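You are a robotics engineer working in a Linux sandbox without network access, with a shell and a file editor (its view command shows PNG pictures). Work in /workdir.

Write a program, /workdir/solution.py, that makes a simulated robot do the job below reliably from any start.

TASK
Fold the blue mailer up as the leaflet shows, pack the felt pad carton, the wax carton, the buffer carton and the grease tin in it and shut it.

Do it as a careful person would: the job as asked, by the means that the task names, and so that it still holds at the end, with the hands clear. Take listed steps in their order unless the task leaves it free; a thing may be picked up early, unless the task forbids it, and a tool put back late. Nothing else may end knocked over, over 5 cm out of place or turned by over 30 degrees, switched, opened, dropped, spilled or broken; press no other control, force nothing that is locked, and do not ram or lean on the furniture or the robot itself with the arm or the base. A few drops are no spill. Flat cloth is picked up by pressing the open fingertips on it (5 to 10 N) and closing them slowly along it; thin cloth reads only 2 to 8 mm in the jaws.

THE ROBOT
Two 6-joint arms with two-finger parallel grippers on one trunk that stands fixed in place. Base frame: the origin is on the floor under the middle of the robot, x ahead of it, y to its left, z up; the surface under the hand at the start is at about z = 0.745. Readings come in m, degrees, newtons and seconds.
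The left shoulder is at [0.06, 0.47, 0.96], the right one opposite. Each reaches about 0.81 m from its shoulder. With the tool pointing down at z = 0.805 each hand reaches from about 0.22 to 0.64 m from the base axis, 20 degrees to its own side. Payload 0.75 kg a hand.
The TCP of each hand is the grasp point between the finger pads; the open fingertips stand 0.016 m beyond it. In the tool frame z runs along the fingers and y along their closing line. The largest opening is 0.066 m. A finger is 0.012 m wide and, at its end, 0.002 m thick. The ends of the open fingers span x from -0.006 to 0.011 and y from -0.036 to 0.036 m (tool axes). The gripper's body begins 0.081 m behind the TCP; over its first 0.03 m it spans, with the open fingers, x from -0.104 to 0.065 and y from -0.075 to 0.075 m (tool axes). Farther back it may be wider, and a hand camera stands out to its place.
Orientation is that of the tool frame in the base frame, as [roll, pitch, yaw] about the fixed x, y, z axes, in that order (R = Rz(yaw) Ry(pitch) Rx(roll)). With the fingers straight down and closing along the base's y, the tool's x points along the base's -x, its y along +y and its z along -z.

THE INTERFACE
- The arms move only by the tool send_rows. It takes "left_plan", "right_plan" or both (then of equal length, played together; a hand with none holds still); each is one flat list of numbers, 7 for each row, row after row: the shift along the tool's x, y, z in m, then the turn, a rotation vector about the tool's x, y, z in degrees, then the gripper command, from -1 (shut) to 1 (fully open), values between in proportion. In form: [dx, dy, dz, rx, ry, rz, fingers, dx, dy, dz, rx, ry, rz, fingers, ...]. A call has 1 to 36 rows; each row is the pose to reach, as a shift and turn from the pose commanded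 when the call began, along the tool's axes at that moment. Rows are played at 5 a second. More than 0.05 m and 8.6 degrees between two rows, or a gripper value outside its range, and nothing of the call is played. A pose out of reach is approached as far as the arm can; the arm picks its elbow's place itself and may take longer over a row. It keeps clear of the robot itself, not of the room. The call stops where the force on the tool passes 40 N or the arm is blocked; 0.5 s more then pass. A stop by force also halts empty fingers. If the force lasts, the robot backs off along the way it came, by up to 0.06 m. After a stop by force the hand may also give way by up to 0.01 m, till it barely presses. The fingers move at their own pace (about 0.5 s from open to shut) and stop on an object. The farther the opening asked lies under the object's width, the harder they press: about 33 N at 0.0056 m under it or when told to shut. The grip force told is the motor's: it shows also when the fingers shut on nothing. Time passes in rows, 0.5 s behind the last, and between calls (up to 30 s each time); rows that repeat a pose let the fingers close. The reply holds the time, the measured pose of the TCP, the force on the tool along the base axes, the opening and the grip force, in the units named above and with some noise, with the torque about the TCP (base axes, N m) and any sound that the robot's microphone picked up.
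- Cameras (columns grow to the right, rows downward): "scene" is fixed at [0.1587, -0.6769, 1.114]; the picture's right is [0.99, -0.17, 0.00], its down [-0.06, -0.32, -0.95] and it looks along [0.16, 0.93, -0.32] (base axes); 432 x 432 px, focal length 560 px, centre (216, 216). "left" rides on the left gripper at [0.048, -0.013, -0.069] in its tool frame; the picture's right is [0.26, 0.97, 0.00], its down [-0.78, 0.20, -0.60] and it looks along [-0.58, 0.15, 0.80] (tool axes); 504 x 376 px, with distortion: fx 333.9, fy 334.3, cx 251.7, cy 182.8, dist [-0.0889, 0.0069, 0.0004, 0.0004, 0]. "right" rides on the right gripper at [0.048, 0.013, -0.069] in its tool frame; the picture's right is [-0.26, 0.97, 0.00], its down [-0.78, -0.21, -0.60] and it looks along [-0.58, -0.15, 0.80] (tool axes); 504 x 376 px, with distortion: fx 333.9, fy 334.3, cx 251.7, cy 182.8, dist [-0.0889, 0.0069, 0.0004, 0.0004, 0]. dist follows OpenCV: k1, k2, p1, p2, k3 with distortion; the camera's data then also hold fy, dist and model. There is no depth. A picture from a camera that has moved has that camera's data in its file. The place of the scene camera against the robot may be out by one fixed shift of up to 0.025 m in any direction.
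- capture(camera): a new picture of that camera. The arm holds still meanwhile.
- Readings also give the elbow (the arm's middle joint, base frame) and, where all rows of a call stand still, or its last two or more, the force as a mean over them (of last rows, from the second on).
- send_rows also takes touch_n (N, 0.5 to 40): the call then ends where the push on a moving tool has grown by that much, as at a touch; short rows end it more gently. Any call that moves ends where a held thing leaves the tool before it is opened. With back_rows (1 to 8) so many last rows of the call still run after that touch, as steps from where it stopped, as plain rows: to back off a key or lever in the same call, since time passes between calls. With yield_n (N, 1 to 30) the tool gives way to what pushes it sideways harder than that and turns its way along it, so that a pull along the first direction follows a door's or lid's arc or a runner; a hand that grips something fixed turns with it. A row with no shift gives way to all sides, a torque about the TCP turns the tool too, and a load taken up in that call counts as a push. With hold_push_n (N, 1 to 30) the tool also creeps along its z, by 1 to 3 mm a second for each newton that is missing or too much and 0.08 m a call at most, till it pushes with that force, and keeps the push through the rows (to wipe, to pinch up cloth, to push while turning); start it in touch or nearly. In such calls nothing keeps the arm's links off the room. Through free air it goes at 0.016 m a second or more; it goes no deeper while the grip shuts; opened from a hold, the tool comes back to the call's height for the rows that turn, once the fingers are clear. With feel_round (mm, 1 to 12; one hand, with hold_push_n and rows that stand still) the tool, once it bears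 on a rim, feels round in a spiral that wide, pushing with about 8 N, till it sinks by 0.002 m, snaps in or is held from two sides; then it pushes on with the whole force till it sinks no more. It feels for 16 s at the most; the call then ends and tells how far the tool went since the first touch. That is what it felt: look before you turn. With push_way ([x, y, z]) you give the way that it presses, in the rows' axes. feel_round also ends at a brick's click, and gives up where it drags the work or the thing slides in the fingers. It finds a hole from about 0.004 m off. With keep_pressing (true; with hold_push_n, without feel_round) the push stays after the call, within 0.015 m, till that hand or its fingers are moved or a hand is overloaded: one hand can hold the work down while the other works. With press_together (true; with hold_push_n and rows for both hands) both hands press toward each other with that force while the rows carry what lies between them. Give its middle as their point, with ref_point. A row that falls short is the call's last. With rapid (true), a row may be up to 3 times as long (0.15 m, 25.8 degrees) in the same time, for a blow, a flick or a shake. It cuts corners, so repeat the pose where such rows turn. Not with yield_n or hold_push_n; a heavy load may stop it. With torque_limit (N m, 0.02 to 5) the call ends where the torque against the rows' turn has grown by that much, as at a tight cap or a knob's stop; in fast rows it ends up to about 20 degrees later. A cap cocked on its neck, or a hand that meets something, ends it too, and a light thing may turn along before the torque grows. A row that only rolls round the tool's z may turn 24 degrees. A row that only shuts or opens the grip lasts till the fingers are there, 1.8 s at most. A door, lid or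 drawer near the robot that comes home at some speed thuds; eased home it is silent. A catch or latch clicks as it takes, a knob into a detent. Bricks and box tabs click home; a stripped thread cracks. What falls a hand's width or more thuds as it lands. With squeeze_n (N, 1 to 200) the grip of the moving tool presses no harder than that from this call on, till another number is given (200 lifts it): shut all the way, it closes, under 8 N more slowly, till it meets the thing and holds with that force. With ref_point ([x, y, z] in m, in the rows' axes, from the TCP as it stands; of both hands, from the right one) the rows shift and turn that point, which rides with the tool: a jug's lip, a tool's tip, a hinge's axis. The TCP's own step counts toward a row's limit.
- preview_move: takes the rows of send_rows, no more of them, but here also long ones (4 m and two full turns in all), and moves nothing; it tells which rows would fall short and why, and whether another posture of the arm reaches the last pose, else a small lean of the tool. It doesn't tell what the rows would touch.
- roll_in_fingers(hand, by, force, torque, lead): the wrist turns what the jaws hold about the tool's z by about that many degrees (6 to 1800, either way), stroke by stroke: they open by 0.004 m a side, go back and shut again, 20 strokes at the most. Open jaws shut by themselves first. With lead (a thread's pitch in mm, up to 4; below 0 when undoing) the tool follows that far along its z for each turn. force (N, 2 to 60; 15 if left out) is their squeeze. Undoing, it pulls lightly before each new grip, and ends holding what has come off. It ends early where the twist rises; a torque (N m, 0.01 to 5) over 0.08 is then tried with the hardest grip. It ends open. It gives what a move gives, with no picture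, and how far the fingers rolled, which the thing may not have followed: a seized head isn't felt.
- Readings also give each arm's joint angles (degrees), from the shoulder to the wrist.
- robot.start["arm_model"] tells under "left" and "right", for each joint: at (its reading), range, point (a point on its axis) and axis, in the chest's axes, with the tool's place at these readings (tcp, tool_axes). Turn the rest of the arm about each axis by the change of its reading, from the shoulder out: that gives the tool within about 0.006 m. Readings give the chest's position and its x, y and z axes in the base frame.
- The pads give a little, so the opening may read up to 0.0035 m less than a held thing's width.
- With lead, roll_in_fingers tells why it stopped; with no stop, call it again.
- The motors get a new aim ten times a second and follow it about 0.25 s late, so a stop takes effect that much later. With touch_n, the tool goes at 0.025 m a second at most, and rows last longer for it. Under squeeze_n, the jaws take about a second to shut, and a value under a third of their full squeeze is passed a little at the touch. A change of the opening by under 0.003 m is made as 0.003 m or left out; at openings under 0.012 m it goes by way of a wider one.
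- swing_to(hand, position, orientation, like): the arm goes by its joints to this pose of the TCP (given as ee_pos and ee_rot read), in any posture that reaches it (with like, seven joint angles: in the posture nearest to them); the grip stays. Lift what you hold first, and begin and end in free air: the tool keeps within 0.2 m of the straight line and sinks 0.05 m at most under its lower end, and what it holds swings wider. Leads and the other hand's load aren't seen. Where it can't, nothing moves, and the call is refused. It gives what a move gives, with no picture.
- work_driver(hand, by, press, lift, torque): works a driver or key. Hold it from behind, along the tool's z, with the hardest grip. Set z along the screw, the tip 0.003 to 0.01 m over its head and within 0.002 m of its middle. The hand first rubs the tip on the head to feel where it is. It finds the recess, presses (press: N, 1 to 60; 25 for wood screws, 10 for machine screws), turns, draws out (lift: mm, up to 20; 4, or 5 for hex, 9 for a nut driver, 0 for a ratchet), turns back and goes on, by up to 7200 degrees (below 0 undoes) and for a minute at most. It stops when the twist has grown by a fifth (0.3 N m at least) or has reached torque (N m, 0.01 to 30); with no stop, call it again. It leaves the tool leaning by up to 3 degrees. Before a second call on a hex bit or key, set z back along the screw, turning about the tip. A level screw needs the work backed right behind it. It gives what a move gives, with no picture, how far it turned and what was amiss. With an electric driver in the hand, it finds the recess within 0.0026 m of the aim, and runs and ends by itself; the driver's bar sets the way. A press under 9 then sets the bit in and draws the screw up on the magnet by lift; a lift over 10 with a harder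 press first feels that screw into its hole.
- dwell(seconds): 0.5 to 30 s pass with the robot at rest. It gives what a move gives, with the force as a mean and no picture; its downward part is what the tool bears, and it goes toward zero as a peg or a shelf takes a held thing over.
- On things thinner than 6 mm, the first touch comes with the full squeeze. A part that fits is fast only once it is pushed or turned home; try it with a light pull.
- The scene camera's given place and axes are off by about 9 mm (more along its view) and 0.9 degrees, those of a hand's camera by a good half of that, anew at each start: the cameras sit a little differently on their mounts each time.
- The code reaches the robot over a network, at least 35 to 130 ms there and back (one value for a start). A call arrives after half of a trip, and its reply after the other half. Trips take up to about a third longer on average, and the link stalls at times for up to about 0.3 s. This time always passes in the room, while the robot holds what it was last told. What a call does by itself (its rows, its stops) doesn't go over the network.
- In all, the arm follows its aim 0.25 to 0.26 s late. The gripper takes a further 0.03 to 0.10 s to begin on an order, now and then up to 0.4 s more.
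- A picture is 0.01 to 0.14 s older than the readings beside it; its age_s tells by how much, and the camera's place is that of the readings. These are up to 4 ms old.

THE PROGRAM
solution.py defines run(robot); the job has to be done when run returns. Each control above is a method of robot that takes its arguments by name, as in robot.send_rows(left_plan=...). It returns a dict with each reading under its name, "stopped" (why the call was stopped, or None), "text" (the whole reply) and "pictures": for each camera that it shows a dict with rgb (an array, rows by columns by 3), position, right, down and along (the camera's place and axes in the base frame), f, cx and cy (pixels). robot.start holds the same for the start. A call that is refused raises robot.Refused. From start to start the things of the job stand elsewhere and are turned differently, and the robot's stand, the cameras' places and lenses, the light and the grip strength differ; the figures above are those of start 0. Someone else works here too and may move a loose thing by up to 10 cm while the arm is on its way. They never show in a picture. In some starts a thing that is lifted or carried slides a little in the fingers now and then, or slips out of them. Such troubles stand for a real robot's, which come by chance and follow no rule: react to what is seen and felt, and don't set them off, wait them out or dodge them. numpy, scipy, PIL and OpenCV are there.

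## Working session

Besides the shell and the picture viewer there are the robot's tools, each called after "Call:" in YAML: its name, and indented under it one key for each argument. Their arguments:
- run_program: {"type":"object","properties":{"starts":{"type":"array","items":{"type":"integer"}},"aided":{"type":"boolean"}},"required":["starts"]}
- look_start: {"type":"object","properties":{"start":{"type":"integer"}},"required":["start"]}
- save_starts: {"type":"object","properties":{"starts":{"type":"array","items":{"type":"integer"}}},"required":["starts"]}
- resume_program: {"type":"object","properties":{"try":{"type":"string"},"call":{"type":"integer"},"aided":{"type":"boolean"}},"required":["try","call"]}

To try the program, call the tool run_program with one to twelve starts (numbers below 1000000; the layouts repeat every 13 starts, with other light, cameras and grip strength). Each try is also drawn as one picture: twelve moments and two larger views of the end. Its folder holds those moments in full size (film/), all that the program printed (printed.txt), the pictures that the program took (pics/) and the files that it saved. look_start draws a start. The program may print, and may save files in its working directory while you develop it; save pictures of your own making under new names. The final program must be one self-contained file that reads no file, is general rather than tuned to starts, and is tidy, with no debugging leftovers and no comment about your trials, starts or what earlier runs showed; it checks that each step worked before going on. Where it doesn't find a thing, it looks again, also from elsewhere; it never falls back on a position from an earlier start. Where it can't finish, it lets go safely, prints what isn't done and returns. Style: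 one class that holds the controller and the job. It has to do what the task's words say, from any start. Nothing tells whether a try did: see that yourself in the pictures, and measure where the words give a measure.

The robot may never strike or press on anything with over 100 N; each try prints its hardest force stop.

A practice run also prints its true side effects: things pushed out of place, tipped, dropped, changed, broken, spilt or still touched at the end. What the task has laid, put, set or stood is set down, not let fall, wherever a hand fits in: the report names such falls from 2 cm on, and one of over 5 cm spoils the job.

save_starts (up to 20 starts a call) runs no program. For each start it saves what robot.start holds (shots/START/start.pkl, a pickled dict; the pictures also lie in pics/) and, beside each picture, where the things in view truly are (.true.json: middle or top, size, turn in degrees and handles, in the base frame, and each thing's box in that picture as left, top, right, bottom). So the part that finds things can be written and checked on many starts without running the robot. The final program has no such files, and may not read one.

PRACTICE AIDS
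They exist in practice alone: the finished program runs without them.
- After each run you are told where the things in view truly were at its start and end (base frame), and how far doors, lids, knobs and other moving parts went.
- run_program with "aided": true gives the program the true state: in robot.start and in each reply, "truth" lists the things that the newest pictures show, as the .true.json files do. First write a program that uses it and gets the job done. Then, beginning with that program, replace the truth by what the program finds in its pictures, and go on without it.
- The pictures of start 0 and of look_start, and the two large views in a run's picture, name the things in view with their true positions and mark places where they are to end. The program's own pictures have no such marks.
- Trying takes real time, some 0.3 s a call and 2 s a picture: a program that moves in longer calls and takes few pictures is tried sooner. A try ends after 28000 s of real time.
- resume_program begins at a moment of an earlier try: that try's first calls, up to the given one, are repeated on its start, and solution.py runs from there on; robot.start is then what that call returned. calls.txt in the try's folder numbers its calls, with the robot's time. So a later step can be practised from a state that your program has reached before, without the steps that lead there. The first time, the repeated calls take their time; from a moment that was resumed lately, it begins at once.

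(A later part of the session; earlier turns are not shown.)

```bash
cd /workdir && cat s/50_job.py
```

```text
    # ---- holding and folding ----

    def approach(self, hand, target):
        """Takes a hand to where it begins to work on the mailer, and makes sure that this has not been moved."""
        self.travel(hand, target)
        if self.holder:
            return
        place, angles = self.place, self.angles
        self.observe([self.sample_mailer(self.view(camera)) for camera in ("scene", self.other(hand))])
        moved = np.abs(self.place - place) > [8, 8, 4]
        if moved.any():
            raise RuntimeError("the mailer has been moved")
        self.place, self.angles = place, angles

    def pinch(self, hand, least, most, squeeze=200):
        """Shuts the fingers on something of such a thickness."""
        self.grip(hand, 0, 3 if squeeze > 30 else 6, squeeze)
        self.show(hand, 'pinch')
        if not least <= self.last[f"{hand}_width"] * 1000 <= most:
            raise RuntimeError(f"the {hand} hand did not get hold")

    def pin_base(self, hand, wall):
        """Presses the base on the table near its middle, clear of a wall that is to come up."""
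        spots = [(u, SIDE[hand] * v, CARD) for u in (-12, 0, 12) for v in (-20, 5, 30, 55)]
        turns = self.leaning(-65 * SIDE[hand], 35, (25, 61))
        points, turns = np.repeat(spots, len(turns), 0), np.tile(turns, (len(spots), 1, 1))
        stages = [self.stage(points + [0, 0, up], turns, push=DOWN, back=back) for up, back in ((30, 50), (8, 0))]
        stages += [self.stage(points, turns, push=DOWN, angles={wall: angle}) for angle in (65, 100)]
        stages[-1]["cost"] += (((points - [0, -20 * SIDE[hand], CARD]) / [8, 20, 1]) ** 2).sum(1)
        way = self.choose(hand, stages, rigid=True)
        self.approach(hand, way[0])
        self.follow(hand, way[1:2], pace=20)
        self.follow(hand, [(*way[2][:3], 21 * DOWN)], pace=5, rest=2)
        self.show(hand, 'pinned')

    def clamp(self, hand, press=16):
        """Grips the front wall from above and presses it down, which holds the mailer and keeps that wall upright."""
        turns = self.forking(0, [0], range(-60, 61, 10))
        turns = turns[SIDE[hand] * turns[:, 1, 2] < -0.3]
        points = np.repeat([[-63, SIDE[hand] * v, 48] for v in (25, 40, 55)], len(turns), 0)
        turns = np.tile(turns, (3, 1, 1))
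        stages = [self.stage(points - [out, 0, 0], turns, opening, back=back, touch=["front wall"])
                  for out, opening, back in ((6, OPEN, 60), (6, OPEN, 0), (0, 36, 0))]
        across = SIDE[hand] * (points[:, 1, None] + turns[:, 1] @ (self.hand_points[0] - [2, 0, 16]).T)
        stages[-1]["cost"] += (np.maximum(15 - across.min(1), 0) / 8) ** 2 + (points[:, 1] / 25) ** 2
        way = self.choose(hand, stages, rigid=True)
        self.approach(hand, way[0])
        self.follow(hand, way[1:])
        self.pinch(hand, 0.5, 5)
        self.nudge(hand, force=(0, 0, -press), rest=2)
        self.angles["front wall"] = 90

    def drag(self, hand, place):
        """Slides the mailer, which the hand holds, to another place."""
        position, axes = self.pose_of(hand, self.joints[hand])
        point, press, targets = self.to_mailer(position), self.force[hand], []
        for share in np.linspace(0, 1, 6)[1:]:
            between = self.place + share * (np.array(place) - self.place)
            targets.append((self.to_base(point, between), self.about(2, between[2] - self.place[2]) @ axes,
                            self.opening[hand], np.zeros(3)))
        self.nudge(hand, force=(0, 0, 0), rest=0)
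        self.follow(hand, targets, pace=15, rest=2)
        self.place = np.array(place, float)
        self.nudge(hand, force=press, rest=2)

    def release(self, hand, back=60, up=40):
        """Lifts a hand off and draws it back along its fingers, as far as the arm can."""
        position, axes = self.pose_of(hand, self.joints[hand])
        for share in (1, 0.7, 0.4, 0.1):
            ends = (position + [0, 0, 8], position + [0, 0, up] - share * back * axes[:, 2])
            rows = self.rows_along(hand, [(end, axes, self.opening[hand], np.zeros(3)) for end in ends], 25)
            if rows:
                self.play(hand, rows, 0)
                return

    def slide(self, hand, place, goal, spots, height, press, touch=()):
        """Presses both open fingertips on a flat thing, at one of the spots, and drags it from its place to a goal (x, y).

        The fingertips creep on it, so they move briskly, and a little farther than the thing is to go.
        """
        pairs = [((u, v, height), turn) for u, v, toward in spots for turn in self.forking(toward, [0], range(-40, 41, 10))]
        points, turns = (np.array(part) for part in zip(*pairs))
        shift = np.r_[goal - place[:2], 0] @ self.about(2, place[2])
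        pull = DOWN + 0.4 * shift / np.linalg.norm(shift)
        stops = ((0, 45, 0), (0, 8, 0), (0, 0, DOWN), (0.1, 0, pull), (1.1, 0, pull), (1.1, 0, pull), (1.1, 4, 0), (1.1, 45, 0))
        way = self.choose(hand, [self.stage(points + share * shift + [0, 0, up], turns, 58, 0, DOWN, np.full(3, press) * push,
                                            None if share else touch, place=place) for share, up, push in stops], rigid=True)
        self.travel(hand, way[0])
        self.follow(hand, way[1:2], pace=20)
        self.follow(hand, way[2:3], pace=5)
        self.follow(hand, way[3:], pace=36, rest=0)

    def nudging_spot(self, by):
        """Where a fingertip starts in order to turn the blank that way round, its heading, and the blank's pivot."""
        if by > 0:
            return np.array([72, 212, 0]), 180, np.array([40, -80, 0])
        if self.angles["back wall"] < 10:
            return np.array([200, 163, 0]), -90, np.array([-70, 0, 0])
        return np.array([-72, 212, 0]), 0, np.array([15, -60, 0])

    def turned_place(self, by):
        pivot = self.nudging_spot(by)[2]
        return np.r_[self.to_base(pivot - self.about(2, by) @ pivot)[:2], self.place[2] + by]

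    def turn_blank(self, by):
        """Turns the blank by sliding a fingertip along the table against its edge."""
        start, heading, pivot = self.nudging_spot(by)
        points = [start + [0, 0, z] for z in (40, 6, -2)]
        points += [self.about(2, angle) @ (start - pivot) + pivot for angle in np.linspace(0, by + 2.5 * np.sign(by), 4)[1:]]
        way = self.choose("left", [self.stage(point, self.leaning(heading + 180, 90, (10, 41)), push=DOWN, facing=0,
                                              force=DOWN * (1.5 if point[2] < 0 else 0.5 * (point[2] < 1)))
                                   for point in points + [points[-1] + [0, 0, 40]]], rigid=True)
        floor = self.touch_table("left", way, DOWN)
        self.show("left", 'floor %.1f' % floor)
        self.follow("left", [(position + [0, 0, np.clip(floor, 0, 3)], *rest) for position, *rest in way[3:]], pace=10, rest=0)
        self.place = self.turned_place(by)

    def touch_table(self, hand, way, finger):
        """Comes down onto the table along a way, and tells by how much the fingertip stays above where it should."""
        self.travel(hand, way[0])
        self.follow(hand, way[1:2])
        self.settle(hand)
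        self.follow(hand, way[2:3], pace=4, rest=2)
        axes = way[2][1]
        return self.fingertip(hand, np.sign(axes[:, 1] @ self.about(2, self.place[2]) @ finger))[2]

    def pry_ear(self, hand, end, push):
        """Presses a fingertip against the edge of a flat ear and lifts it by friction, so that a finger fits under."""
        sign, u = SIDE[hand], 90 if end == "back" else -90
        outward, turns = np.array([0, sign, 0.0]), self.forking(-90 * sign, [7], range(-20, 21, 10))

        def stages(floor):
            stops = [(162.5, 40, 0, 0), (162.5, 6, 0, 0), (162.5, -2, 0, -2), (157, floor, push, -1)]
            stops += [(100 + 57 * np.cos(angle), floor + 57 * np.sin(angle), push, 2) for angle in np.radians(range(7, 36, 7))]
            return [self.stage(np.array([u, sign * v, z]), turns, OPEN, outward, force=[0, 0, up] - inward * outward)
                    for v, z, inward, up in stops + [(168, 42, 0, 0), (168, 70, 0, 0)]]

        floor = self.touch_table(hand, self.choose(hand, stages(0), rigid=True), outward)
        way = self.choose(hand, stages(floor), onward=True, rigid=True)
        self.follow(hand, way[3:4], pace=3, rest=2)
        self.show(hand, 'floor %.1f' % floor)
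        self.follow(hand, way[4:-2], rest=0)
        self.show(hand, 'pried')
        self.follow(hand, way[-2:], rest=0)

    def astride(self, name, slants):
        """The tool turns, on the flat blank, that have a panel between the fingers and point at its hinge aslant."""
        fingers = self.about(2, np.array(slants)) @ -np.array([*PANELS[name][2], 0])
        return np.array([np.c_[np.cross([0, 0, up], along), [0, 0, up], along] for along in fingers for up in (1, -1)])

    def fold_wall(self, hand, end, far=156):
        """Pinches a raised ear at its root, and swings the wall by it far past square, so that it stays upright."""
        sign, ahead = SIDE[hand], 1 if end == "back" else -1
        wall, ear, start = f"{end} wall", f"{hand} {end} ear", self.angles[f"{end} wall"]
        slants = -sign * ahead * np.array([10, 20, 30, 40])

        def held(angle, opening=0, back=0, force=(0, 0, 0)):
            angles = {wall: angle, ear: np.interp(angle, [0, 70, 110, 156], [51, 12, -4, -36])}
            turn, shift = self.fold({**self.angles, **angles})[ear]
            return self.stage(turn @ [ahead * 111, sign * 105, CARD / 2] + shift, turn @ self.astride(ear, slants), opening,
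                              back=back, force=force, angles=angles, touch=[wall, ear, "lid", f"{hand} wing"])

        stages = []
        for v, up, share in ((185, 40, 0), (170, 4, 0), (145, 4, 0), (118, 6, 1)):
            point, push = self.underside(wall, ahead * 102, sign * v, {})
            turn = self.fold({**self.angles, ear: np.interp(start, [0, 70], [40, 12])})[ear][0]
            stages.append(self.stage(point + push * (up - min(0.7 * start, 25)), turn @ self.astride(ear, share * slants),
                                     OPEN, -push, touch=[wall, ear] if stages else ()))
        stages.append(held(start, 14))
        for angle in (*np.linspace(start, 100, 7)[1:], *np.linspace(100, far, 5)[1:]):
            push = self.underside(wall, 0, 0, {wall: angle})[1]
            stages.append(held(angle, force=push * min(1 + angle / 30, 4) + DOWN * np.interp(angle, [60, 100, 156], [0, 8, 11])))
        stages += [held(angle, force=5 * DOWN) for angle in (130, 110, 88)] + [held(88, 36, back) for back in (0, 45, 90)]
        way = self.choose(hand, stages, rigid=True)
        self.travel(hand, way[0])
        self.follow(hand, way[1:2])
        self.settle(hand)
        self.follow(hand, way[2:5], pace=10, rest=2)
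        self.pinch(hand, 0.5, 9)
        self.follow(hand, way[5:11], rest=0)
        self.show(hand, 'at 100')
        self.angles[wall] = 100
        self.let_go()
        self.park(self.other(hand), 400)
        self.follow(hand, way[11:15], rest=2)
        self.show(hand, 'at end')
        self.follow(hand, way[15:18], rest=0)
        self.grip(hand, 36)
        self.follow(hand, way[18:], pace=20, rest=0)
        self.angles.update({wall: 80, ear: 0})

    def fold_ear(self, hand, side, end):
        """Sweeps an ear in, far past square, so that it stays near square when it springs back."""
        name, sign = f"{side} {end} ear", SIDE[side]
        spot = (93.5 if end == "back" else -93.5, sign * 143)
        start = self.angles[name]
        turns = self.leaning(-90 * sign, 100, (15, 61))
        point, push = self.underside(name, *spot, {name: min(start, 0) - 25})
        stages = [self.stage(point, turns, push=push, back=back, facing=-0.3) for back in (45, 0)]
        for angle in np.linspace(start, 155, 11):
            point, push = self.underside(name, *spot, {name: angle})
            stages.append(self.stage(point, turns, push=push, force=push * max(angle, 0) / 50, touch=[name],
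                                     angles={name: angle}, facing=np.interp(angle, [0, 120], [0, 0.35])))
        way = self.choose(hand, stages)
        self.travel(hand, way[0])
        self.follow(hand, way[1:])
        self.follow(hand, [(*stop[:3], np.zeros(3)) for stop in way[::-1]], pace=20, rest=0)
        self.angles[name] = 80

    def push_panel(self, hand, name, spot, start, end, turns, force=0.0, at=None):
        """Pushes a panel with the shut fingers from one angle to another, and comes back the same way."""
        stages = []
        for angle in np.linspace(start, end, int(abs(end - start) / 15) + 2):
            point, push = self.underside(at or name, *spot, {name: angle})
            if not stages:
                stages.append(self.stage(point, turns, push=push, back=40, facing=0))
            stages.append(self.stage(point, turns, push=push, force=push * force * (angle - start) / (end - start),
                                     touch=[at or name], angles={name: max(angle, self.angles[name])}, facing=0.1))
        way = self.choose(hand, stages)
        self.travel(hand, way[0])
        self.follow(hand, way[1:])
        self.follow(hand, [(*stop[:3], np.zeros(3)) for stop in way[::-1]], pace=20, rest=0)

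    def chain(self, side, outer, top=0, inner=0):
        return {f"{side} outer wall": outer, f"{side} wall top": top, f"{side} inner wall": inner}

    def lift_side(self, side):
        """The holding hand raises the mailer to let a finger under one side, which is then bent up as a whole."""
        hand, sign, name = side, SIDE[side], f"{side} inner wall"
        inward, turns = np.array([0, -sign, 0.0]), self.forking(-90 * sign, [30, 37], range(-30, 31, 10))
        stages = [self.stage([-30, sign * v, 14], turns, OPEN, -inward) for v in (262, 226)]
        for lift, reach in ((12, 224), (22, 222), (34, 220), (46, 218), (58, 216), (70, 215), (82, 215)):
            angles = self.chain(side, lift)
            point, push = self.underside(name, -30, sign * reach, angles)
            stages.append(self.stage(point - push * max(48 - lift, 0) / 4, turns, OPEN, -inward, None, 2 * push,
                                     list(angles), angles))
        way = self.choose(hand, stages)
        self.travel(hand, way[0])
        holder = self.other(hand)
        far = 105 if self.angles[f"{holder} outer wall"] > 80 else 238
        by = sign * np.degrees(34 / (far + 238))
        self.nudge(holder, force=(0, 0, 0), rest=0)
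        self.rock(holder, by, 0, (0, -sign * far, 0))
        self.show(holder, 'raised')
        self.follow(hand, way[1:3])
        self.show(hand, 'under')
        self.rock(holder, -by, 0, (0, -sign * far, 0))
        self.nudge(holder, force=(0, 0, -16))
        self.follow(hand, way[3:])
        self.follow(hand, [(*way[-3][:3], np.zeros(3))], pace=20, rest=0)
        self.nudge(hand, -70 * inward, pace=20, rest=0)
        self.angles.update(self.chain(side, 40))

    def crease_side(self, side, far=122):
        """Pinches a side across its wall top, which keeps the inner crease straight, and bends the outer wall down under it."""
        hand, sign, name = side, SIDE[side], f"{side} wall top"
        flat = self.astride(name, sign * np.array([0, 5, 10, 15]))
        spots = np.repeat([(u, sign * 166.5, CARD / 2) for u in (-10, 0, 10)], len(flat), 0)
        flat = np.tile(flat, (3, 1, 1))
        touch = [*self.chain(side, 0), f"{side} front ear", f"{side} back ear"]

        def held(outer, top, opening=0, back=0, force=0):
            angles = self.chain(side, outer, top)
            turn, shift = self.fold({**self.angles, **angles})[name]
            return self.stage(spots @ turn.T + shift, turn @ flat, opening, back=back, angles=angles,
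                              force=-force * self.underside(f"{side} outer wall", 0, 0, angles)[1], touch=touch)

        stages, start = [], self.angles[f"{side} outer wall"]
        steep = self.fold({**self.angles, **self.chain(side, 72)})[name][0] @ flat
        for outer, reach, opening in ((start - 5, 258, OPEN), (start - 2, 226, OPEN), (55, 222, OPEN), (68, 212, 36)):
            point, push = self.underside(f"{side} inner wall", 0, sign * reach, self.chain(side, outer))
            stages.append(self.stage(point, steep, opening, -push, touch=touch, angles=self.chain(side, max(outer, start))))
        stages.append(held(72, 0, 16))
        stages += [held(72 - 69 * share, far * share, force=4 + 3 * share) for share in np.linspace(0, 1, 7)[1:]]
        stages += [held(40, 75), held(72, 40), held(45, 55), held(45, 55, 44), held(45, 55, 44, 100)]
        way = self.choose(hand, stages, rigid=True)
        self.travel(hand, way[0])
        self.follow(hand, way[1:5])
        self.settle(hand)
        self.pinch(hand, 0.5, 6)
        self.follow(hand, way[5:11], pace=6, rest=2)
        self.show(hand, 'stamped')
        self.follow(hand, way[11:14], rest=0)
        self.grip(hand, 44)
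        self.follow(hand, way[15:], pace=20, rest=0)
        self.angles.update(self.chain(side, 42, 58))

    def roll_side(self, side):
        """One finger stands the outer wall up while the other rolls the inner wall down; both end pinching them."""
        hand, sign = side, SIDE[side]
        inward, toward, sways = np.array([0, -sign, 0.0]), -90 * sign, range(-30, 31, 10)
        touch = [*self.chain(side, 0), f"{side} front ear", f"{side} back ear"]
        stages = []
        for v, height, tilt, opening, outer, top, inner, push in (
                (210, 45, 55, 66, 42, 58, 0, 0), (175, 34, 55, 66, 52, 62, 0, 1), (140, 24, 55, 66, 68, 70, 0, 2),
                (118, 24, 55, 66, 78, 80, 0, 3), (105.5, 24, 52, 66, 90, 78, 0, 6), (105.5, 20, 40, 62, 90, 88, 15, 4),
                (105.5, 16, 30, 58, 90, 88, 25, 3), (105.5, 15, 20, 50, 90, 88, 38, 2), (105.5, 15, 10, 40, 90, 88, 50, 1),
                (105.5, 15, 2, 32, 90, 88, 60, 0), (105.5, 15, -4, 26, 90, 88, 66, 0)):
            stages.append(self.stage(np.array([-12, sign * v, height]), self.forking(toward, [tilt], sways), opening, -inward,
                                     None, push * inward - [0, 0, 3 * (inner > 0)], touch if stages else (),
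                                     self.chain(side, outer, top, inner)))
        way = self.choose(hand, stages)
        self.travel(hand, way[0])
        self.follow(hand, way[1:], pace=8)
        self.pinch(hand, 7, 32)

    def click_side(self, side):
        """Works the pinched inner wall down till its tabs click: the hand rolls out gripping lightly, and in gripping hard."""
        sign = SIDE[side]
        self.play(side, [(self.read_joints(side), 0, 4 * DOWN)], 4)
        self.rock(side, -6 * sign, 4)
        for back, squeeze in ((4, 22), (14, 200), (14, 200), (14, 200)):
            self.grip(side, 0, 4, 5)
            self.rock(side, -back * sign, 2)
            self.grip(side, 0, 4, squeeze)
            for by, press in ((6, 6), (4, 8), (4, 8)):
                self.rock(side, by * sign, press)
                self.show(side, 'sq%d rock%d' % (squeeze, by))
                if self.clicked:
                    self.rock(side, 3 * sign, 9)
                    return

    def rock(self, hand, by, press, pivot=None):
        """Rolls the hand about the mailer's u axis, round a pivot or round its own fingertips."""
        position, axes = self.pose_of(hand, self.joints[hand])
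        heading = self.about(2, self.place[2])
        turn = heading @ self.about(0, by) @ heading.T
        pivot = position + axes @ [2, 0, 16] if pivot is None else self.to_base(pivot)
        self.follow(hand, [(pivot + turn @ (position - pivot), turn @ axes, 0, np.array([0, 0, -press]))], rest=2)

    def clamp_ear(self, hand):
        """Grips a back ear and turns it forward and down, which holds the mailer and keeps the back wall upright."""
        name, sign, start = f"{hand} back ear", SIDE[hand], self.angles["back wall"]
        flat, stages = self.astride(name, -sign * np.arange(30, 141, 10)), []
        self.angles[name] -= 3
        for wall, opening, back, press in ((start, 44, 50, 0), (start, 44, 0, 0), ((start + 90) / 2, 0, 0, 5), (90, 0, 0, 13)):
            turn, shift = self.fold({**self.angles, "back wall": wall})[name]
            stages.append(self.stage(turn @ [104, sign * 138, CARD / 2] + shift, turn @ flat, opening, back=back,
                                     force=press * DOWN, touch=[name, f"{hand} front ear"], angles={"back wall": wall}))
        way = self.choose(hand, stages, rigid=True)
        self.approach(hand, way[0])
        self.follow(hand, way[1:2])
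        self.show(hand, 'astride')
        self.pinch(hand, 0.5, 8)
        self.follow(hand, way[2:], pace=4, rest=2)
        self.show(hand, 'upright')
        self.angles["back wall"] = 90

    def beside(self, hand, twists=(0,)):
        """The tool turns that come at the standing lid from a hand's own side, closing across it."""
        return self.forking(0, [0], [-SIDE[hand] * sway for sway in range(50, 91, 10)], twists)

    def clamp_side(self, hand, press=16):
        """Grips a locked side wall and presses it down, clear of where the flap and the wings are to come."""
        turns = self.forking(-90 * SIDE[hand], [0], range(-50, 51, 10))
        turns = turns[turns[:, 0, 2] > 0.3]
        way = self.choose(hand, [self.stage(np.array([-22, SIDE[hand] * 100.4, 46]), turns, 40, back=back,
                                            touch=self.chain(hand, 0), angles={"flap": 70}) for back in (60, 0)])
        self.approach(hand, way[0])
        self.follow(hand, way[1:])
        self.pinch(hand, 5, 14)
        self.nudge(hand, force=(0, 0, -press), rest=2)

    def bend(self, hand, name, spot, slants, end, lean=0, force=0):
        """Creases a panel of the lid: it lies between the fingers, whose tips pinch its hinge, and turns with them."""
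        flat, start, lid, stages = self.astride(name, slants), self.angles[name], self.angles["lid"], []
        for share, opening, back in ((0, OPEN, 85), (0, OPEN, 0), *((share, 0, 0) for share in np.linspace(0, 1, 7)),
                                     (1, 24, 0), (0.8, 40, 40), (0.7, 40, 85)):
            angles = {name: start + share * (end - start), "lid": lid + share * (lean - lid)}
            turn, shift = self.fold({**self.angles, **angles})[name]
            stages.append(self.stage(turn @ [*spot, CARD / 2] + shift, turn @ flat, opening, back=back, angles=angles,
                                     force=(force * (share > 0) * (opening == 0), 0, 0), touch=[name, "lid"]))
        way = self.choose(hand, stages, rigid=True)
        self.travel(hand, way[0])
        self.follow(hand, way[1:2])
        self.grip(hand, 0, 3)
        self.follow(hand, way[3:9])
        self.grip(hand, 24)
        self.follow(hand, way[10:], pace=20)
        self.angles[name] = 0.55 * end

    def flatten(self, hand, name, spot, turns, force, gap):
        """One finger sweeps a panel of the lid round while the other goes behind the lid; then both pinch it to a gap."""
        front = np.array([-1.0, 0, 0])
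        point, push = self.underside(name, *spot, {name: 10})
        stages = [self.stage(point, turns, 10, front, back=back) for back in (50, 0)]
        for angle, opening, share in ((40, 25, 0), (60, 40, 0.5), (80, 52, 1), (100, 52, 1), (118, 46, 1), (135, 38, 0.5),
                                      (150, 29, 0), (162, 20, 0)):
            point, push = self.underside(name, *spot, {name: angle})
            stages.append(self.stage(point, turns, opening, front, None, push * force * share, [name, "lid"], {name: angle}))
        way = self.choose(hand, stages)
        self.travel(hand, way[0])
        self.follow(hand, way[1:])
        self.grip(hand, gap, 3)
        self.show(hand, 'flat')
        self.follow(hand, [(*stop[:3], np.zeros(3)) for stop in way[:2:-1]], pace=20, rest=0)
        self.release(hand, 60, 10)
        self.angles[name] = 95

    def fold_flap(self, hand):
        sign = SIDE[hand]
        self.bend(hand, "flap", (245, sign * 25), [sign * slant for slant in (10, 20, 30, 40, 50)], 90, -5, 3)
        self.flatten(hand, "flap", (287, sign * 15), self.forking(0, [0], [-sign * sway for sway in range(0, 61, 10)]), 6, 16)

    def fold_wing(self, hand):
        name, sign = f"{hand} wing", SIDE[hand]
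        self.bend(hand, name, (183, sign * 90.5), [-sign * slant for slant in (0, 10, 20, 30)], 70)
        self.flatten(hand, name, (195, sign * 132), self.beside(hand, (-10, 0, 10)), 4, 0)

    def press_ridge(self, hand, press=16):
        """Holds the mailer by the outer edge of a side wall, which leaves the lid free to shut."""
        turns = self.forking(0, [0], [-SIDE[hand] * sway for sway in (30, 40)])
        point = np.array([0, SIDE[hand] * 104.5, 68.5])
        way = self.choose(hand, [self.stage(point + [0, 0, up], turns, OPEN, back=back, touch=self.chain(hand, 0))
                                 for up, back in ((10, 50), (8, 0), (0, 0))])
        self.approach(hand, way[0])
        self.follow(hand, way[1:2], rest=1)
        self.settle(hand)
        self.follow(hand, [(*way[2][:3], np.array([0, 0, -press]))], pace=5, rest=2)

    def shut_lid(self, hand):
        """The fingers pinch lid and flap toward each other and swing them down; then the lid is pressed home."""
        stages, far, start = [], np.array([1.0, 0, 0]), self.angles["lid"]
        steps = [(start - 8, start - 38, OPEN, 0), (start, start - 38, OPEN, 0), (start, start - 36, 22, 0)]
        steps += [(lid, lid - 34, 22, 1.5) for lid in np.linspace(start, 70, 6)[1:]]
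        for lid, tilt, opening, force in steps + [(71, 15, 32, 3), (72, 0, OPEN, 4), (81, 0, OPEN, 6), (90, 0, OPEN, 9)]:
            point, push = self.underside("lid", 215, SIDE[hand] * 10, {"lid": lid})
            turns = self.forking(0, [tilt], [-SIDE[hand] * sway for sway in range(0, 61, 10)])
            if not stages:
                stages.append(self.stage(point, turns, opening, far, back=60))
            stages.append(self.stage(point, turns, opening, far, None, force * push, ["lid", "flap"],
                                     {"lid": max(lid, start), "flap": 95 if opening > 40 else 110}))
        way = self.choose(hand, stages)
        self.travel(hand, way[0])
        self.follow(hand, way[1:4], pace=8, rest=3)
        self.follow(hand, way[4:], pace=8)
        for press in (14, 20):
            self.nudge(hand, force=(0, 0, -press), rest=2)
            self.show(hand, 'home')

    def carry(self, name):
        """Takes one of the goods by its top, lightly, and sets it down on its spot in the mailer."""
        hand, (length, width, _), place = "right", GOODS[name], self.things[name]
        flips = range(0, 360, 30 if length == width else 180)
        held = self.forking(90, [0], range(-35, 36, 5))
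        taken, held = np.vstack([self.about(2, flip) @ held for flip in flips]), np.tile(held, (len(flips), 1, 1))
        low, slot = self.footing(place) + 8, np.array([*SLOTS[name], CARD + 8])
        stages = [self.stage(np.array([0, 0, z]), taken, opening, back=back, touch=[name], place=place)
                  for z, opening, back in ((low + 20, width + 18, 30), (low, width + 18, 0), (105, width, 0))]
        stages += [self.stage(slot + [short, 0, up], held, width + play, touch=[name]) for short, up, play in (
            (-8, 95, 0), (-8, 25, 0), (-8, 5, 0), (0, 4, 0), (0, 0, 0), (0, 30, 4), (0, 95, 4))]
        way = self.choose(hand, stages, rigid=True, leap=3)
        self.travel(hand, way[0])
        self.settle(hand)
        if not self.is_unmoved(self.view(hand), name):
            raise RuntimeError(f"the {name} has been moved")
        self.follow(hand, way[1:2], rest=2)
        self.pinch(hand, width - 5, width + 3, 7)
        del self.obstacles[name]
        self.carried, shut = name, [(*stop[:2], 0, *stop[3:]) for stop in way]
        try:
            self.follow(hand, shut[2:3], pace=20, rest=0)
            self.approach(hand, shut[3])
            self.set_down(hand, shut[4:8], width)
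        except (RuntimeError, self.robot.Refused):
            if self.last[f"{hand}_width"] * 1000 > width - 8:
                self.release(hand, 0, 40)
                self.travel(hand, shut[2])
                self.set_down(hand, shut[:2], width)
            raise
        self.follow(hand, way[8:], rest=0)

    def set_down(self, hand, way, width):
        """Lowers what a hand carries along a way, and lets go."""
        self.follow(hand, way[:1])
        self.settle(hand)
        self.follow(hand, [*way[1:-1], (*way[-1][:3], DOWN)], pace=6, rest=2)
        self.show(hand, 'down')
        self.carried = None
        self.grip(hand, width + 4)
```

```bash
cd /workdir && cat s/60_steps.py s/30_motion.py
```

```text
    # ---- the job ----

    def let_go(self, back=60):
        """Takes the holding hand off the mailer."""
        hand, pinned = self.holder, self.hold and self.hold[0] == self.pin_base
        self.holder = self.hold = None
        if hand:
            if not pinned:
                self.nudge(hand, force=(0, 0, 0), rest=0)
                self.grip(hand, max(self.opening[hand], 36))
            self.release(hand, back, 10)

    def back_off(self):
        """Opens both hands and draws them back, as far as they can be."""
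        self.holder = self.hold = self.carried = None
        for hand in HANDS:
            try:
                self.anchor(hand)
                if self.fingertip(hand)[2] < 260:
                    self.grip(hand, min(self.last[f"{hand}_width"] * 1000 + 14, OPEN))
                    self.release(hand, 70, 20)
            except (RuntimeError, self.robot.Refused) as trouble:
                print(f"the {hand} hand could not draw back: {trouble}")

    def secure(self, *hold):
        """Holds the mailer in a certain way, given as a method, a hand and what else that takes."""
        if hold != self.hold:
            if self.hold:
                self.let_go()
                self.survey()
            hold[0](*hold[1:])
            self.holder, self.hold = hold[1], hold
            self.survey()

    def is_at(self, goal, within=(15, 18, 6)):
        return (np.abs(self.place - goal) < within).all()

    def make_way(self, hand, goal):
        """Draws the other hand back if a hand is to move the mailer toward it."""
        nearer = SIDE[hand] * (self.place[1] - goal[1])
        if nearer > 30:
            self.park(self.other(hand), min(360 + nearer, 500))

    def bring(self, hand, goal, hold=None):
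        """Has a hand clamp the front wall, or take another hold, and keep the mailer so at a place."""
        self.secure(hold or self.clamp, hand)
        if not self.is_at(goal, (12, 12, 5)):
            self.make_way(hand, goal)
            self.drag(hand, goal)
            self.survey()

    def seek_blank(self):
        """Finds the flat blank in the scene picture and the left hand's, looking round for it if need be."""
        for spot in (None, (380, 220), (380, 380), (400, 60)):
            if spot:
                self.look_from("left", self.lookouts("left", spot, (380, 430)))
            if self.find_blank([self.sample_mailer(self.view(camera), True) for camera in ("left", "scene")]):
                return
        raise RuntimeError("the blank is not found")

    def take_bearings(self, count):
        for _ in range(3):
            if self.calibrate(count):
                return
            self.seek_blank()
        raise RuntimeError("the cameras do not agree on the blank")

    def shift_board(self, goal, names):
        """Drags the board, with these goods on it, toward a place; tells whether it got there."""
        spots = [(u, v, 0) for u in range(-60, 61, 6) for v in (-20, 0, 20)]
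        for _ in range(4):
            place = self.things["board"]
            if np.linalg.norm(goal - place[:2]) < 18:
                return True
            self.slide("right", place, goal, spots, BOARD[2], 20, ["board"])
            self.things["board"] = np.r_[goal, place[2]]
            self.survey_goods(names)
        return False

    def arrange_board(self, names):
        """Drags the board to the right, out of the mailer's way, and so near that these goods on it are in reach."""
        board = self.things["board"]
        edge = self.box_corners(board, *BOARD)[:, 1].max()
        aside = max(min(edge + 105, board[1] - self.table_end - 80), 0)
        x, y = (np.array([self.things[name][:2] for name in names]) - [0, aside] - SHOULDER["right"][:2]).T
        self.shift_board(board[:2] - [max((x - np.sqrt(REACH ** 2 - y ** 2)).max(), 0), aside], names)

    def shift_blank(self, goal):
        """Drags and turns the blank, while its front wall lies flat, till it is near to a place."""
        for _ in range(7):
            if self.is_at(goal):
                return
            self.let_go()
            turn = np.clip(goal[2] - self.place[2], -25, 25) * (not self.is_at(goal, (999, 999, 6)))
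            spot = goal[:2] - self.turned_place(turn)[:2] + self.place[:2]
            if np.linalg.norm(spot - self.place[:2]) > (35 if turn else 0):
                self.make_way("left", spot)
                self.slide("left", self.place, spot, [(u, 0, toward) for u in (-15, 15) for toward in (0, 45, 90, 135)], CARD, 16)
                self.place = np.r_[spot, self.place[2]]
            else:
                self.turn_blank(turn)
            self.survey()

    def lay_out(self):
        """Gets to know the table, and puts the blank where both arms reach it, clear of the board and the leaflet."""
        self.seek_blank()
        self.take_bearings(4)
        x, y, _ = self.place
        back = self.to_base(self.panel_points["flap"])[:, 0].max() + 25
        self.obstacles["leaflet"] = np.array([(back + 0.4 * z, y + aside, TABLE + z)
                                              for aside in range(-260, 261, 20) for z in range(0, 261, 20)])
        self.survey_goods(GOODS)
        if self.home is None:
            self.home = self.things["board"]
        for _ in range(2):
            self.arrange_board(list(GOODS))
        self.survey()
        y = max(self.box_corners(self.things["board"], *BOARD)[:, 1].max() + 260, 160)
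        spots = {"back": np.array([min(x + 15, 340), y, 5]), "front": np.array([420, y, -18])}
        self.shift_blank(spots["back"])
        self.take_bearings(7)
        self.spots = spots

    def raise_wall(self, end):
        """Does the next thing toward standing a wall up: prising its ear off the table, or swinging it by that ear."""
        wall = f"{end} wall"
        if not self.is_at(self.spots[end], (22, 25, 8)):
            self.shift_blank(self.spots[end])
        self.secure(self.pin_base, "right", wall)
        if self.angles[wall] + self.angles[f"left {end} ear"] < 9 and self.angles[wall] < 20:
            self.pry_ear("left", end, 6)
        else:
            self.fold_wall("left", end)

    def tuck_ear(self, side, end):
        self.bring(self.other(side), (410, 170, 0))
        self.right_back_wall(side)
        self.fold_ear(side, side, end)

    def right_back_wall(self, hand, least=70):
        """Pushes the back wall upright by a wing, if it leans."""
        if self.angles["back wall"] < least:
            self.push_panel(hand, "back wall", (190, SIDE[hand] * 130), self.angles["back wall"] - 10, 94,
                            self.leaning(-90 * SIDE[hand], 90, (10, 61)), 1, f"{hand} wing")
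            self.survey("back wall")

    def raise_side(self, side):
        """Bends a side up. Once the other side holds the walls upright, ears that stick out would be in its way."""
        self.bring(self.other(side), (410, 185, 10) if side == "right" else (425, 65, 27))
        if self.is_locked(self.other(side)):
            for end in ("back", "front"):
                self.fold_ear(side, side, end)
        self.lift_side(side)

    def curl_side(self, side):
        self.bring(self.other(side), (370, 80, 15) if side == "right" else (425, 65, 27))
        self.crease_side(side)

    def lock_side(self, side):
        """Rolls a side down and clicks it home. For the first side, the back and front walls are held upright in turn."""
        holder, first = self.other(side), not self.is_locked(self.other(side))
        wall, spot = f"{side} outer wall", (380, 125, 28) if side == "right" else (425, 65, 27)
        self.bring(holder, spot)
        if self.angles[wall] < 37:
            self.push_panel(side, wall, (0, SIDE[side] * 158), self.angles[wall] - 14, 92,
                            self.leaning(-90 * SIDE[side], 50, (30, 51)), 4)
            self.angles[wall] = 45
            self.survey(*self.chain(side, 0))
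        if first:
            self.bring(holder, spot, self.clamp_ear)
        self.clicked = False
        self.roll_side(side)
        self.angles.update(self.chain(side, 90, 60, 118))
        if first:
            self.let_go(50)
            self.holder = side
            self.survey()
            self.clamp(holder, 8)
            self.holder, self.hold = holder, (self.clamp, holder)
        else:
            self.nudge(holder, force=(0, 0, -8))
        self.click_side(side)
        self.nudge(side, force=(0, 0, 0), rest=0)
        self.grip(side, 30)
        self.release(side, 70, 10)
        self.nudge(holder, force=(0, 0, -16))
        if self.clicked:
            locked = {**self.chain(side, 89.5, 81, 99), f"{side} front ear": 89.5, f"{side} back ear": 89.5}
            self.angles.update({**locked, "back wall": 88, "front wall": 88})
            self.locked.update(locked)
        else:
            self.angles.update(self.chain(side, 45, 60, 55))

    def is_locked(self, side):
        return f"{side} inner wall" in self.locked

    def is_packed(self, name):
        u, v, _ = self.to_mailer(self.box_corners(self.things[name], *GOODS[name][:2], 0)).T
        return np.abs(u - 3).max() < 62 and np.abs(v).max() < 88

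    def look_inside(self, names):
        """Looks into the mailer for these goods; returns those that are not seen there."""
        names = set(names)
        for toward in (0, 90, -90):
            view = self.look_from("right", self.lookouts("right", self.place[:2], (250, 290), self.place[2] + toward, 45, (0, 15)))
            for name in sorted(names):
                place = self.find_goods(view, name, CARD)
                if place is not None and self.footing(place) == CARD:
                    self.mark(name, place, *GOODS[name][:2], CARD + GOODS_HEIGHT)
                    names.remove(name)
            if not names:
                break
        return names

    def pack(self, name):
        if not self.is_at(PACKING_PLACE):
            self.bring(self.holder or "left", PACKING_PLACE)
        if self.holder:
            self.let_go()
            self.survey()
        self.survey_goods([name] if self.footing(self.things[name]) != CARD else [])
        place = self.things[name]
        if self.footing(place) == BOARD[2] and np.linalg.norm(place[:2] - SHOULDER["right"][:2]) > REACH + 25:
            self.arrange_board([name])
        try:
            self.carry(name)
        except (RuntimeError, self.robot.Refused) as trouble:
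            print(trouble)
            self.back_off()
        self.survey_goods(self.look_inside([name]))

    def crease_lid(self, hand, fold):
        if not self.is_at(SHUTTING_PLACE):
            self.bring("left", SHUTTING_PLACE)
        self.secure(self.clamp_side, self.other(hand))
        fold(hand)

    def shut(self):
        self.secure(self.press_ridge, "left")
        self.shut_lid("right")
        self.release("right")
        self.let_go()
        self.angles["lid"] = 90

    def tidy_up(self):
        """Slides the shut mailer out of the way, and the board back to where it stood."""
        self.survey()
        self.survey_goods([])
        if np.linalg.norm(self.home[:2] - self.things["board"][:2]) > 18:
            goal = np.array([self.place[0], self.box_corners(self.home, *BOARD)[:, 1].max() + 160, self.place[2]])
            if goal[1] > self.place[1] + 20:
                self.slide("left", self.place, goal[:2], [(0, 0, 90), (0, 0, 0)], 68, 12, ["lid"])
                self.place = goal
                self.survey()
            self.shift_board(self.home[:2], [])

    def steps(self):
        """The job in its order: what is to be so, how to tell, how to work toward it, and what hinges that turns."""
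        def past(name, angle):
            return lambda: self.angles[name] > angle

        yield "blank laid out", lambda: self.spots is not None, self.lay_out, None, 3
        for end in ("back", "front"):
            yield (f"{end} wall up", past(f"{end} wall", 68), lambda: self.raise_wall(end), [f"{end} wall", f"right {end} ear", f"left {end} ear"], 8)
        for side in HANDS:
            for end in ("front", "back"):
                yield (f"{side} {end} ear in", past(f"{side} {end} ear", 68), lambda: self.tuck_ear(side, end),
                       [f"{end} wall", f"{side} {end} ear"], 3)
        for side in HANDS[::-1]:
            hinges = ["back wall", *self.chain(side, 0)]
            yield f"{side} side raised", past(f"{side} outer wall", 20), lambda: self.raise_side(side), hinges, 3
            yield f"{side} side creased", past(f"{side} wall top", 40), lambda: self.curl_side(side), hinges, 3
            yield f"{side} side locked", lambda: self.is_locked(side), lambda: self.lock_side(side), hinges, 5
        for name in GOODS:
            yield f"{name} packed", lambda: self.is_packed(name), lambda: self.pack(name), [], 4
        yield "flap folded", past("flap", 70), lambda: self.crease_lid("right", self.fold_flap), ["lid", "flap"], 3
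        for hand in HANDS[::-1]:
            yield f"{hand} wing folded", past(f"{hand} wing", 80), lambda: self.crease_lid(hand, self.fold_wing), ["lid", f"{hand} wing"], 3
        yield "lid shut", past("lid", 86), self.shut, ["lid"], 3
        yield ("board back in its place", lambda: np.linalg.norm(self.home[:2] - self.things["board"][:2]) < 25,
               self.tidy_up, None, 2)

    def see_to(self, what, done, work, hinges, tries):
        """Works at a step and looks at the outcome, till it is done or the tries are used up."""
        for _ in range(tries):
            if done():
                return
            try:
                work()
            except (RuntimeError, self.robot.Refused) as trouble:
                print(f"{what}: {trouble}")
                self.note_trouble()
                self.back_off()
            if hinges is not None:
                self.survey(*hinges)
        if not done():
            raise RuntimeError(f"no success in {tries} tries")

    def run(self):
        """Does the job; where it cannot, it lets go and says what is left undone."""
        steps = self.steps()
        for step in steps:
            try:
                self.see_to(*step)
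            except (RuntimeError, self.robot.Refused) as trouble:
                self.back_off()
                print(f"Not done ({trouble}): {', '.join([step[0], *(rest[0] for rest in steps)])}.")
                return
        print("The mailer is folded, packed and shut.")
    # ---- moving the arms ----

    @staticmethod
    def other(hand):
        return HANDS[hand == "left"]

    def read_pose(self, hand):
        return (np.array(self.last[f"{hand}_ee_pos"]) * 1000,
                Rotation.from_euler("xyz", self.last[f"{hand}_ee_rot"], degrees=True).as_matrix())

    def read_joints(self, hand):
        """The joint readings, taken from the tool's pose, which is told more finely."""
        return self.solve(hand, *self.read_pose(hand), np.delete(self.last[f"{hand}_joint angles"], 2))

    def fingertip(self, hand, finger=0):
        """Where the end of a finger (-1, 1), or the middle between both, now is in the mailer's frame."""
        position, axes = self.pose_of(hand, self.read_joints(hand))
        return self.to_mailer(position + axes @ [2, finger * self.last[f"{hand}_width"] * 500, 16])

    def aim(self, hand, joints, force):
        """The pose to command so that the soft joints come to these readings while the tool pushes so."""
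        position, axes, origins, frames = self.links(hand, joints)
        sign = -SIDE[hand]
        pivots = [frame[:, k] * s for frame, k, s in zip(frames, (2, 1, 1, 0, 1, 0), (sign, 1, 1, sign, 1, sign))]
        masses = ((0.79, origins[1] + frames[1] @ [20, 0, 230]), (0.32, origins[2] + frames[2] @ [105, 0, 0]),
                  (0.41, origins[2] + frames[2] @ [250, 0, 0]), (0.115, origins[3] + frames[4] @ [46, 0, 10]),
                  (0.6, position + axes @ [-25, 0, -95]))
        weight = [sum(np.cross(centre - origins[j], [0, 0, -9.81 * mass]) @ pivots[j]
                      for mass, centre in masses[max(j - 1, 0):]) for j in range(6)]
        load = (np.cross(pivots, position - np.array(origins)) @ force) / STIFFNESS
        return self.links(hand, joints - SAG * weight + FRICTION * self.slack[hand] + load + self.bias[hand])[:2]

    def play(self, hand, rows, rest=1, **how):
        """Sends rows of joint readings, opening and force to one arm; a stop on the way raises RuntimeError."""
        rows = rows + rows[-1:] * rest
        while rows:
            origin, frame = previous = self.sent[hand]
            plan, batch, turned = [], [], np.zeros(3)
            while rows and len(plan) < 36 and np.linalg.norm(turned) < 85:
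                joints, opening, force = rows[0]
                self.slack[hand] = np.clip(self.slack[hand] + (joints - self.joints[hand]) / 0.15, -1, 1)
                self.joints[hand], self.opening[hand], self.force[hand] = rows[0]
                position, axes = self.aim(hand, joints, force)
                turn = Rotation.from_matrix(previous[1].T @ axes).as_rotvec(degrees=True)
                share = 1 / max(1, np.linalg.norm(position - previous[0]) / 48, np.linalg.norm(turn) / 7.6)
                previous = (previous[0] + share * (position - previous[0]),
                            previous[1] @ Rotation.from_rotvec(share * turn, degrees=True).as_matrix())
                turned = Rotation.from_matrix(frame.T @ previous[1]).as_rotvec(degrees=True)
                plan.append([*(frame.T @ (previous[0] - origin) / 1000), *turned, opening / 33 - 1])
                batch.append(rows[0])
                rows = rows[int(share == 1):]
            self.last = self.robot.send_rows(**{f"{hand}_plan": np.ravel(plan).tolist()}, **how)
            self.sent[hand] = previous
            self.clicked |= "click" in self.last["text"]
            stopped = self.last["stopped"] or ("out of reach" if "out of reach" in self.last["text"] else None)
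            if stopped:
                aims = {each: (self.joints[each], self.opening[each], self.force[each]) for each in HANDS}
                for each in HANDS:
                    self.anchor(each)
                if "left the tool" not in stopped or self.carried:
                    raise RuntimeError(f"the {hand} arm was stopped: {stopped}")
                self.play(self.other(hand), [aims[self.other(hand)]], 0)
                rows = batch[int(re.search(r"row (\d+)", stopped)[1]) - 1:] + rows

    def anchor(self, hand):
        """Commands a hand to stay where it is, without a push: after a stop its command is not known."""
        self.swing(hand, self.read_joints(hand))

    def swing(self, hand, joints):
        """Takes an arm by its joints to these readings."""
        self.joints[hand], self.force[hand], self.slack[hand] = joints, np.zeros(3), np.zeros(6)
        position, axes = self.sent[hand] = self.aim(hand, self.joints[hand], self.force[hand])
        self.last = self.robot.swing_to(
            hand=hand, position=(position / 1000).tolist(), like=np.insert(self.joints[hand], 2, 0).tolist(),
            orientation=Rotation.from_matrix(axes).as_euler("xyz", degrees=True).tolist())

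    def grip(self, hand, opening, rest=2, squeeze=200):
        """Moves the fingers only."""
        self.play(hand, [(self.joints[hand], opening, self.force[hand])], rest, squeeze_n=squeeze)

    def rows_along(self, hand, targets, pace):
        """The rows that take the TCP along straight lines through (position, axes, opening, force); None if it cannot go so."""
        rows, joints = [], self.joints[hand]
        start = (*self.pose_of(hand, self.joints[hand]), self.opening[hand], self.force[hand])
        for target in targets:
            turn = Rotation.from_matrix(start[1].T @ target[1]).as_rotvec()
            count = 1 + int(max(np.linalg.norm(target[0] - start[0]) / pace, np.degrees(np.linalg.norm(turn)) / 6))
            for share in np.arange(1, count + 1) / count:
                position, _, opening, force = (a + share * (b - a) for a, b in zip(start[:4], target))
                axes = start[1] @ Rotation.from_rotvec(share * turn).as_matrix()
                joints = self.joints_for(hand, position, axes, joints)
                rows.append((joints, opening, force))
            start = target
        joints = np.array([self.joints[hand]] + [row[0] for row in rows])
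        inside = (joints[1:] > JOINT_RANGE[0] - 2) & (joints[1:] < JOINT_RANGE[1] + 2)
        return rows if inside.all() and np.abs(np.diff(joints, axis=0)).max() < 60 else None

    def follow(self, hand, targets, pace=12, rest=1):
        """Moves the TCP along straight lines, at pace mm a row."""
        rows = self.rows_along(hand, targets, pace)
        if not rows:
            raise RuntimeError(f"the {hand} arm cannot follow its way")
        self.play(hand, rows, rest)

    def nudge(self, hand, by=(0, 0, 0), opening=None, force=None, **how):
        """Shifts the hand along the mailer's axes, and changes its opening or its push."""
        position, axes = self.pose_of(hand, self.joints[hand])
        turn = self.about(2, self.place[2])
        self.follow(hand, [(position + turn @ by, axes, self.opening[hand] if opening is None else opening,
                            self.force[hand] if force is None else turn @ force)], **how)

    def settle(self, hand):
        """Trims the aim of a hand in free air till it stands where it should."""
        for _ in range(4):
            wanted, found = self.joints[hand], self.read_joints(hand)
            if np.linalg.norm(self.pose_of(hand, wanted)[0] - self.pose_of(hand, found)[0]) < 0.8:
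                break
            error = np.where(np.abs(wanted - found) > 0.06, wanted - found, 0)
            self.bias[hand] += 0.7 * error * (np.abs(self.slack[hand]) > 0.5)
            self.slack[hand] = np.where(error != 0, np.sign(error), self.slack[hand])
            self.play(hand, [(wanted, self.opening[hand], self.force[hand])])
```

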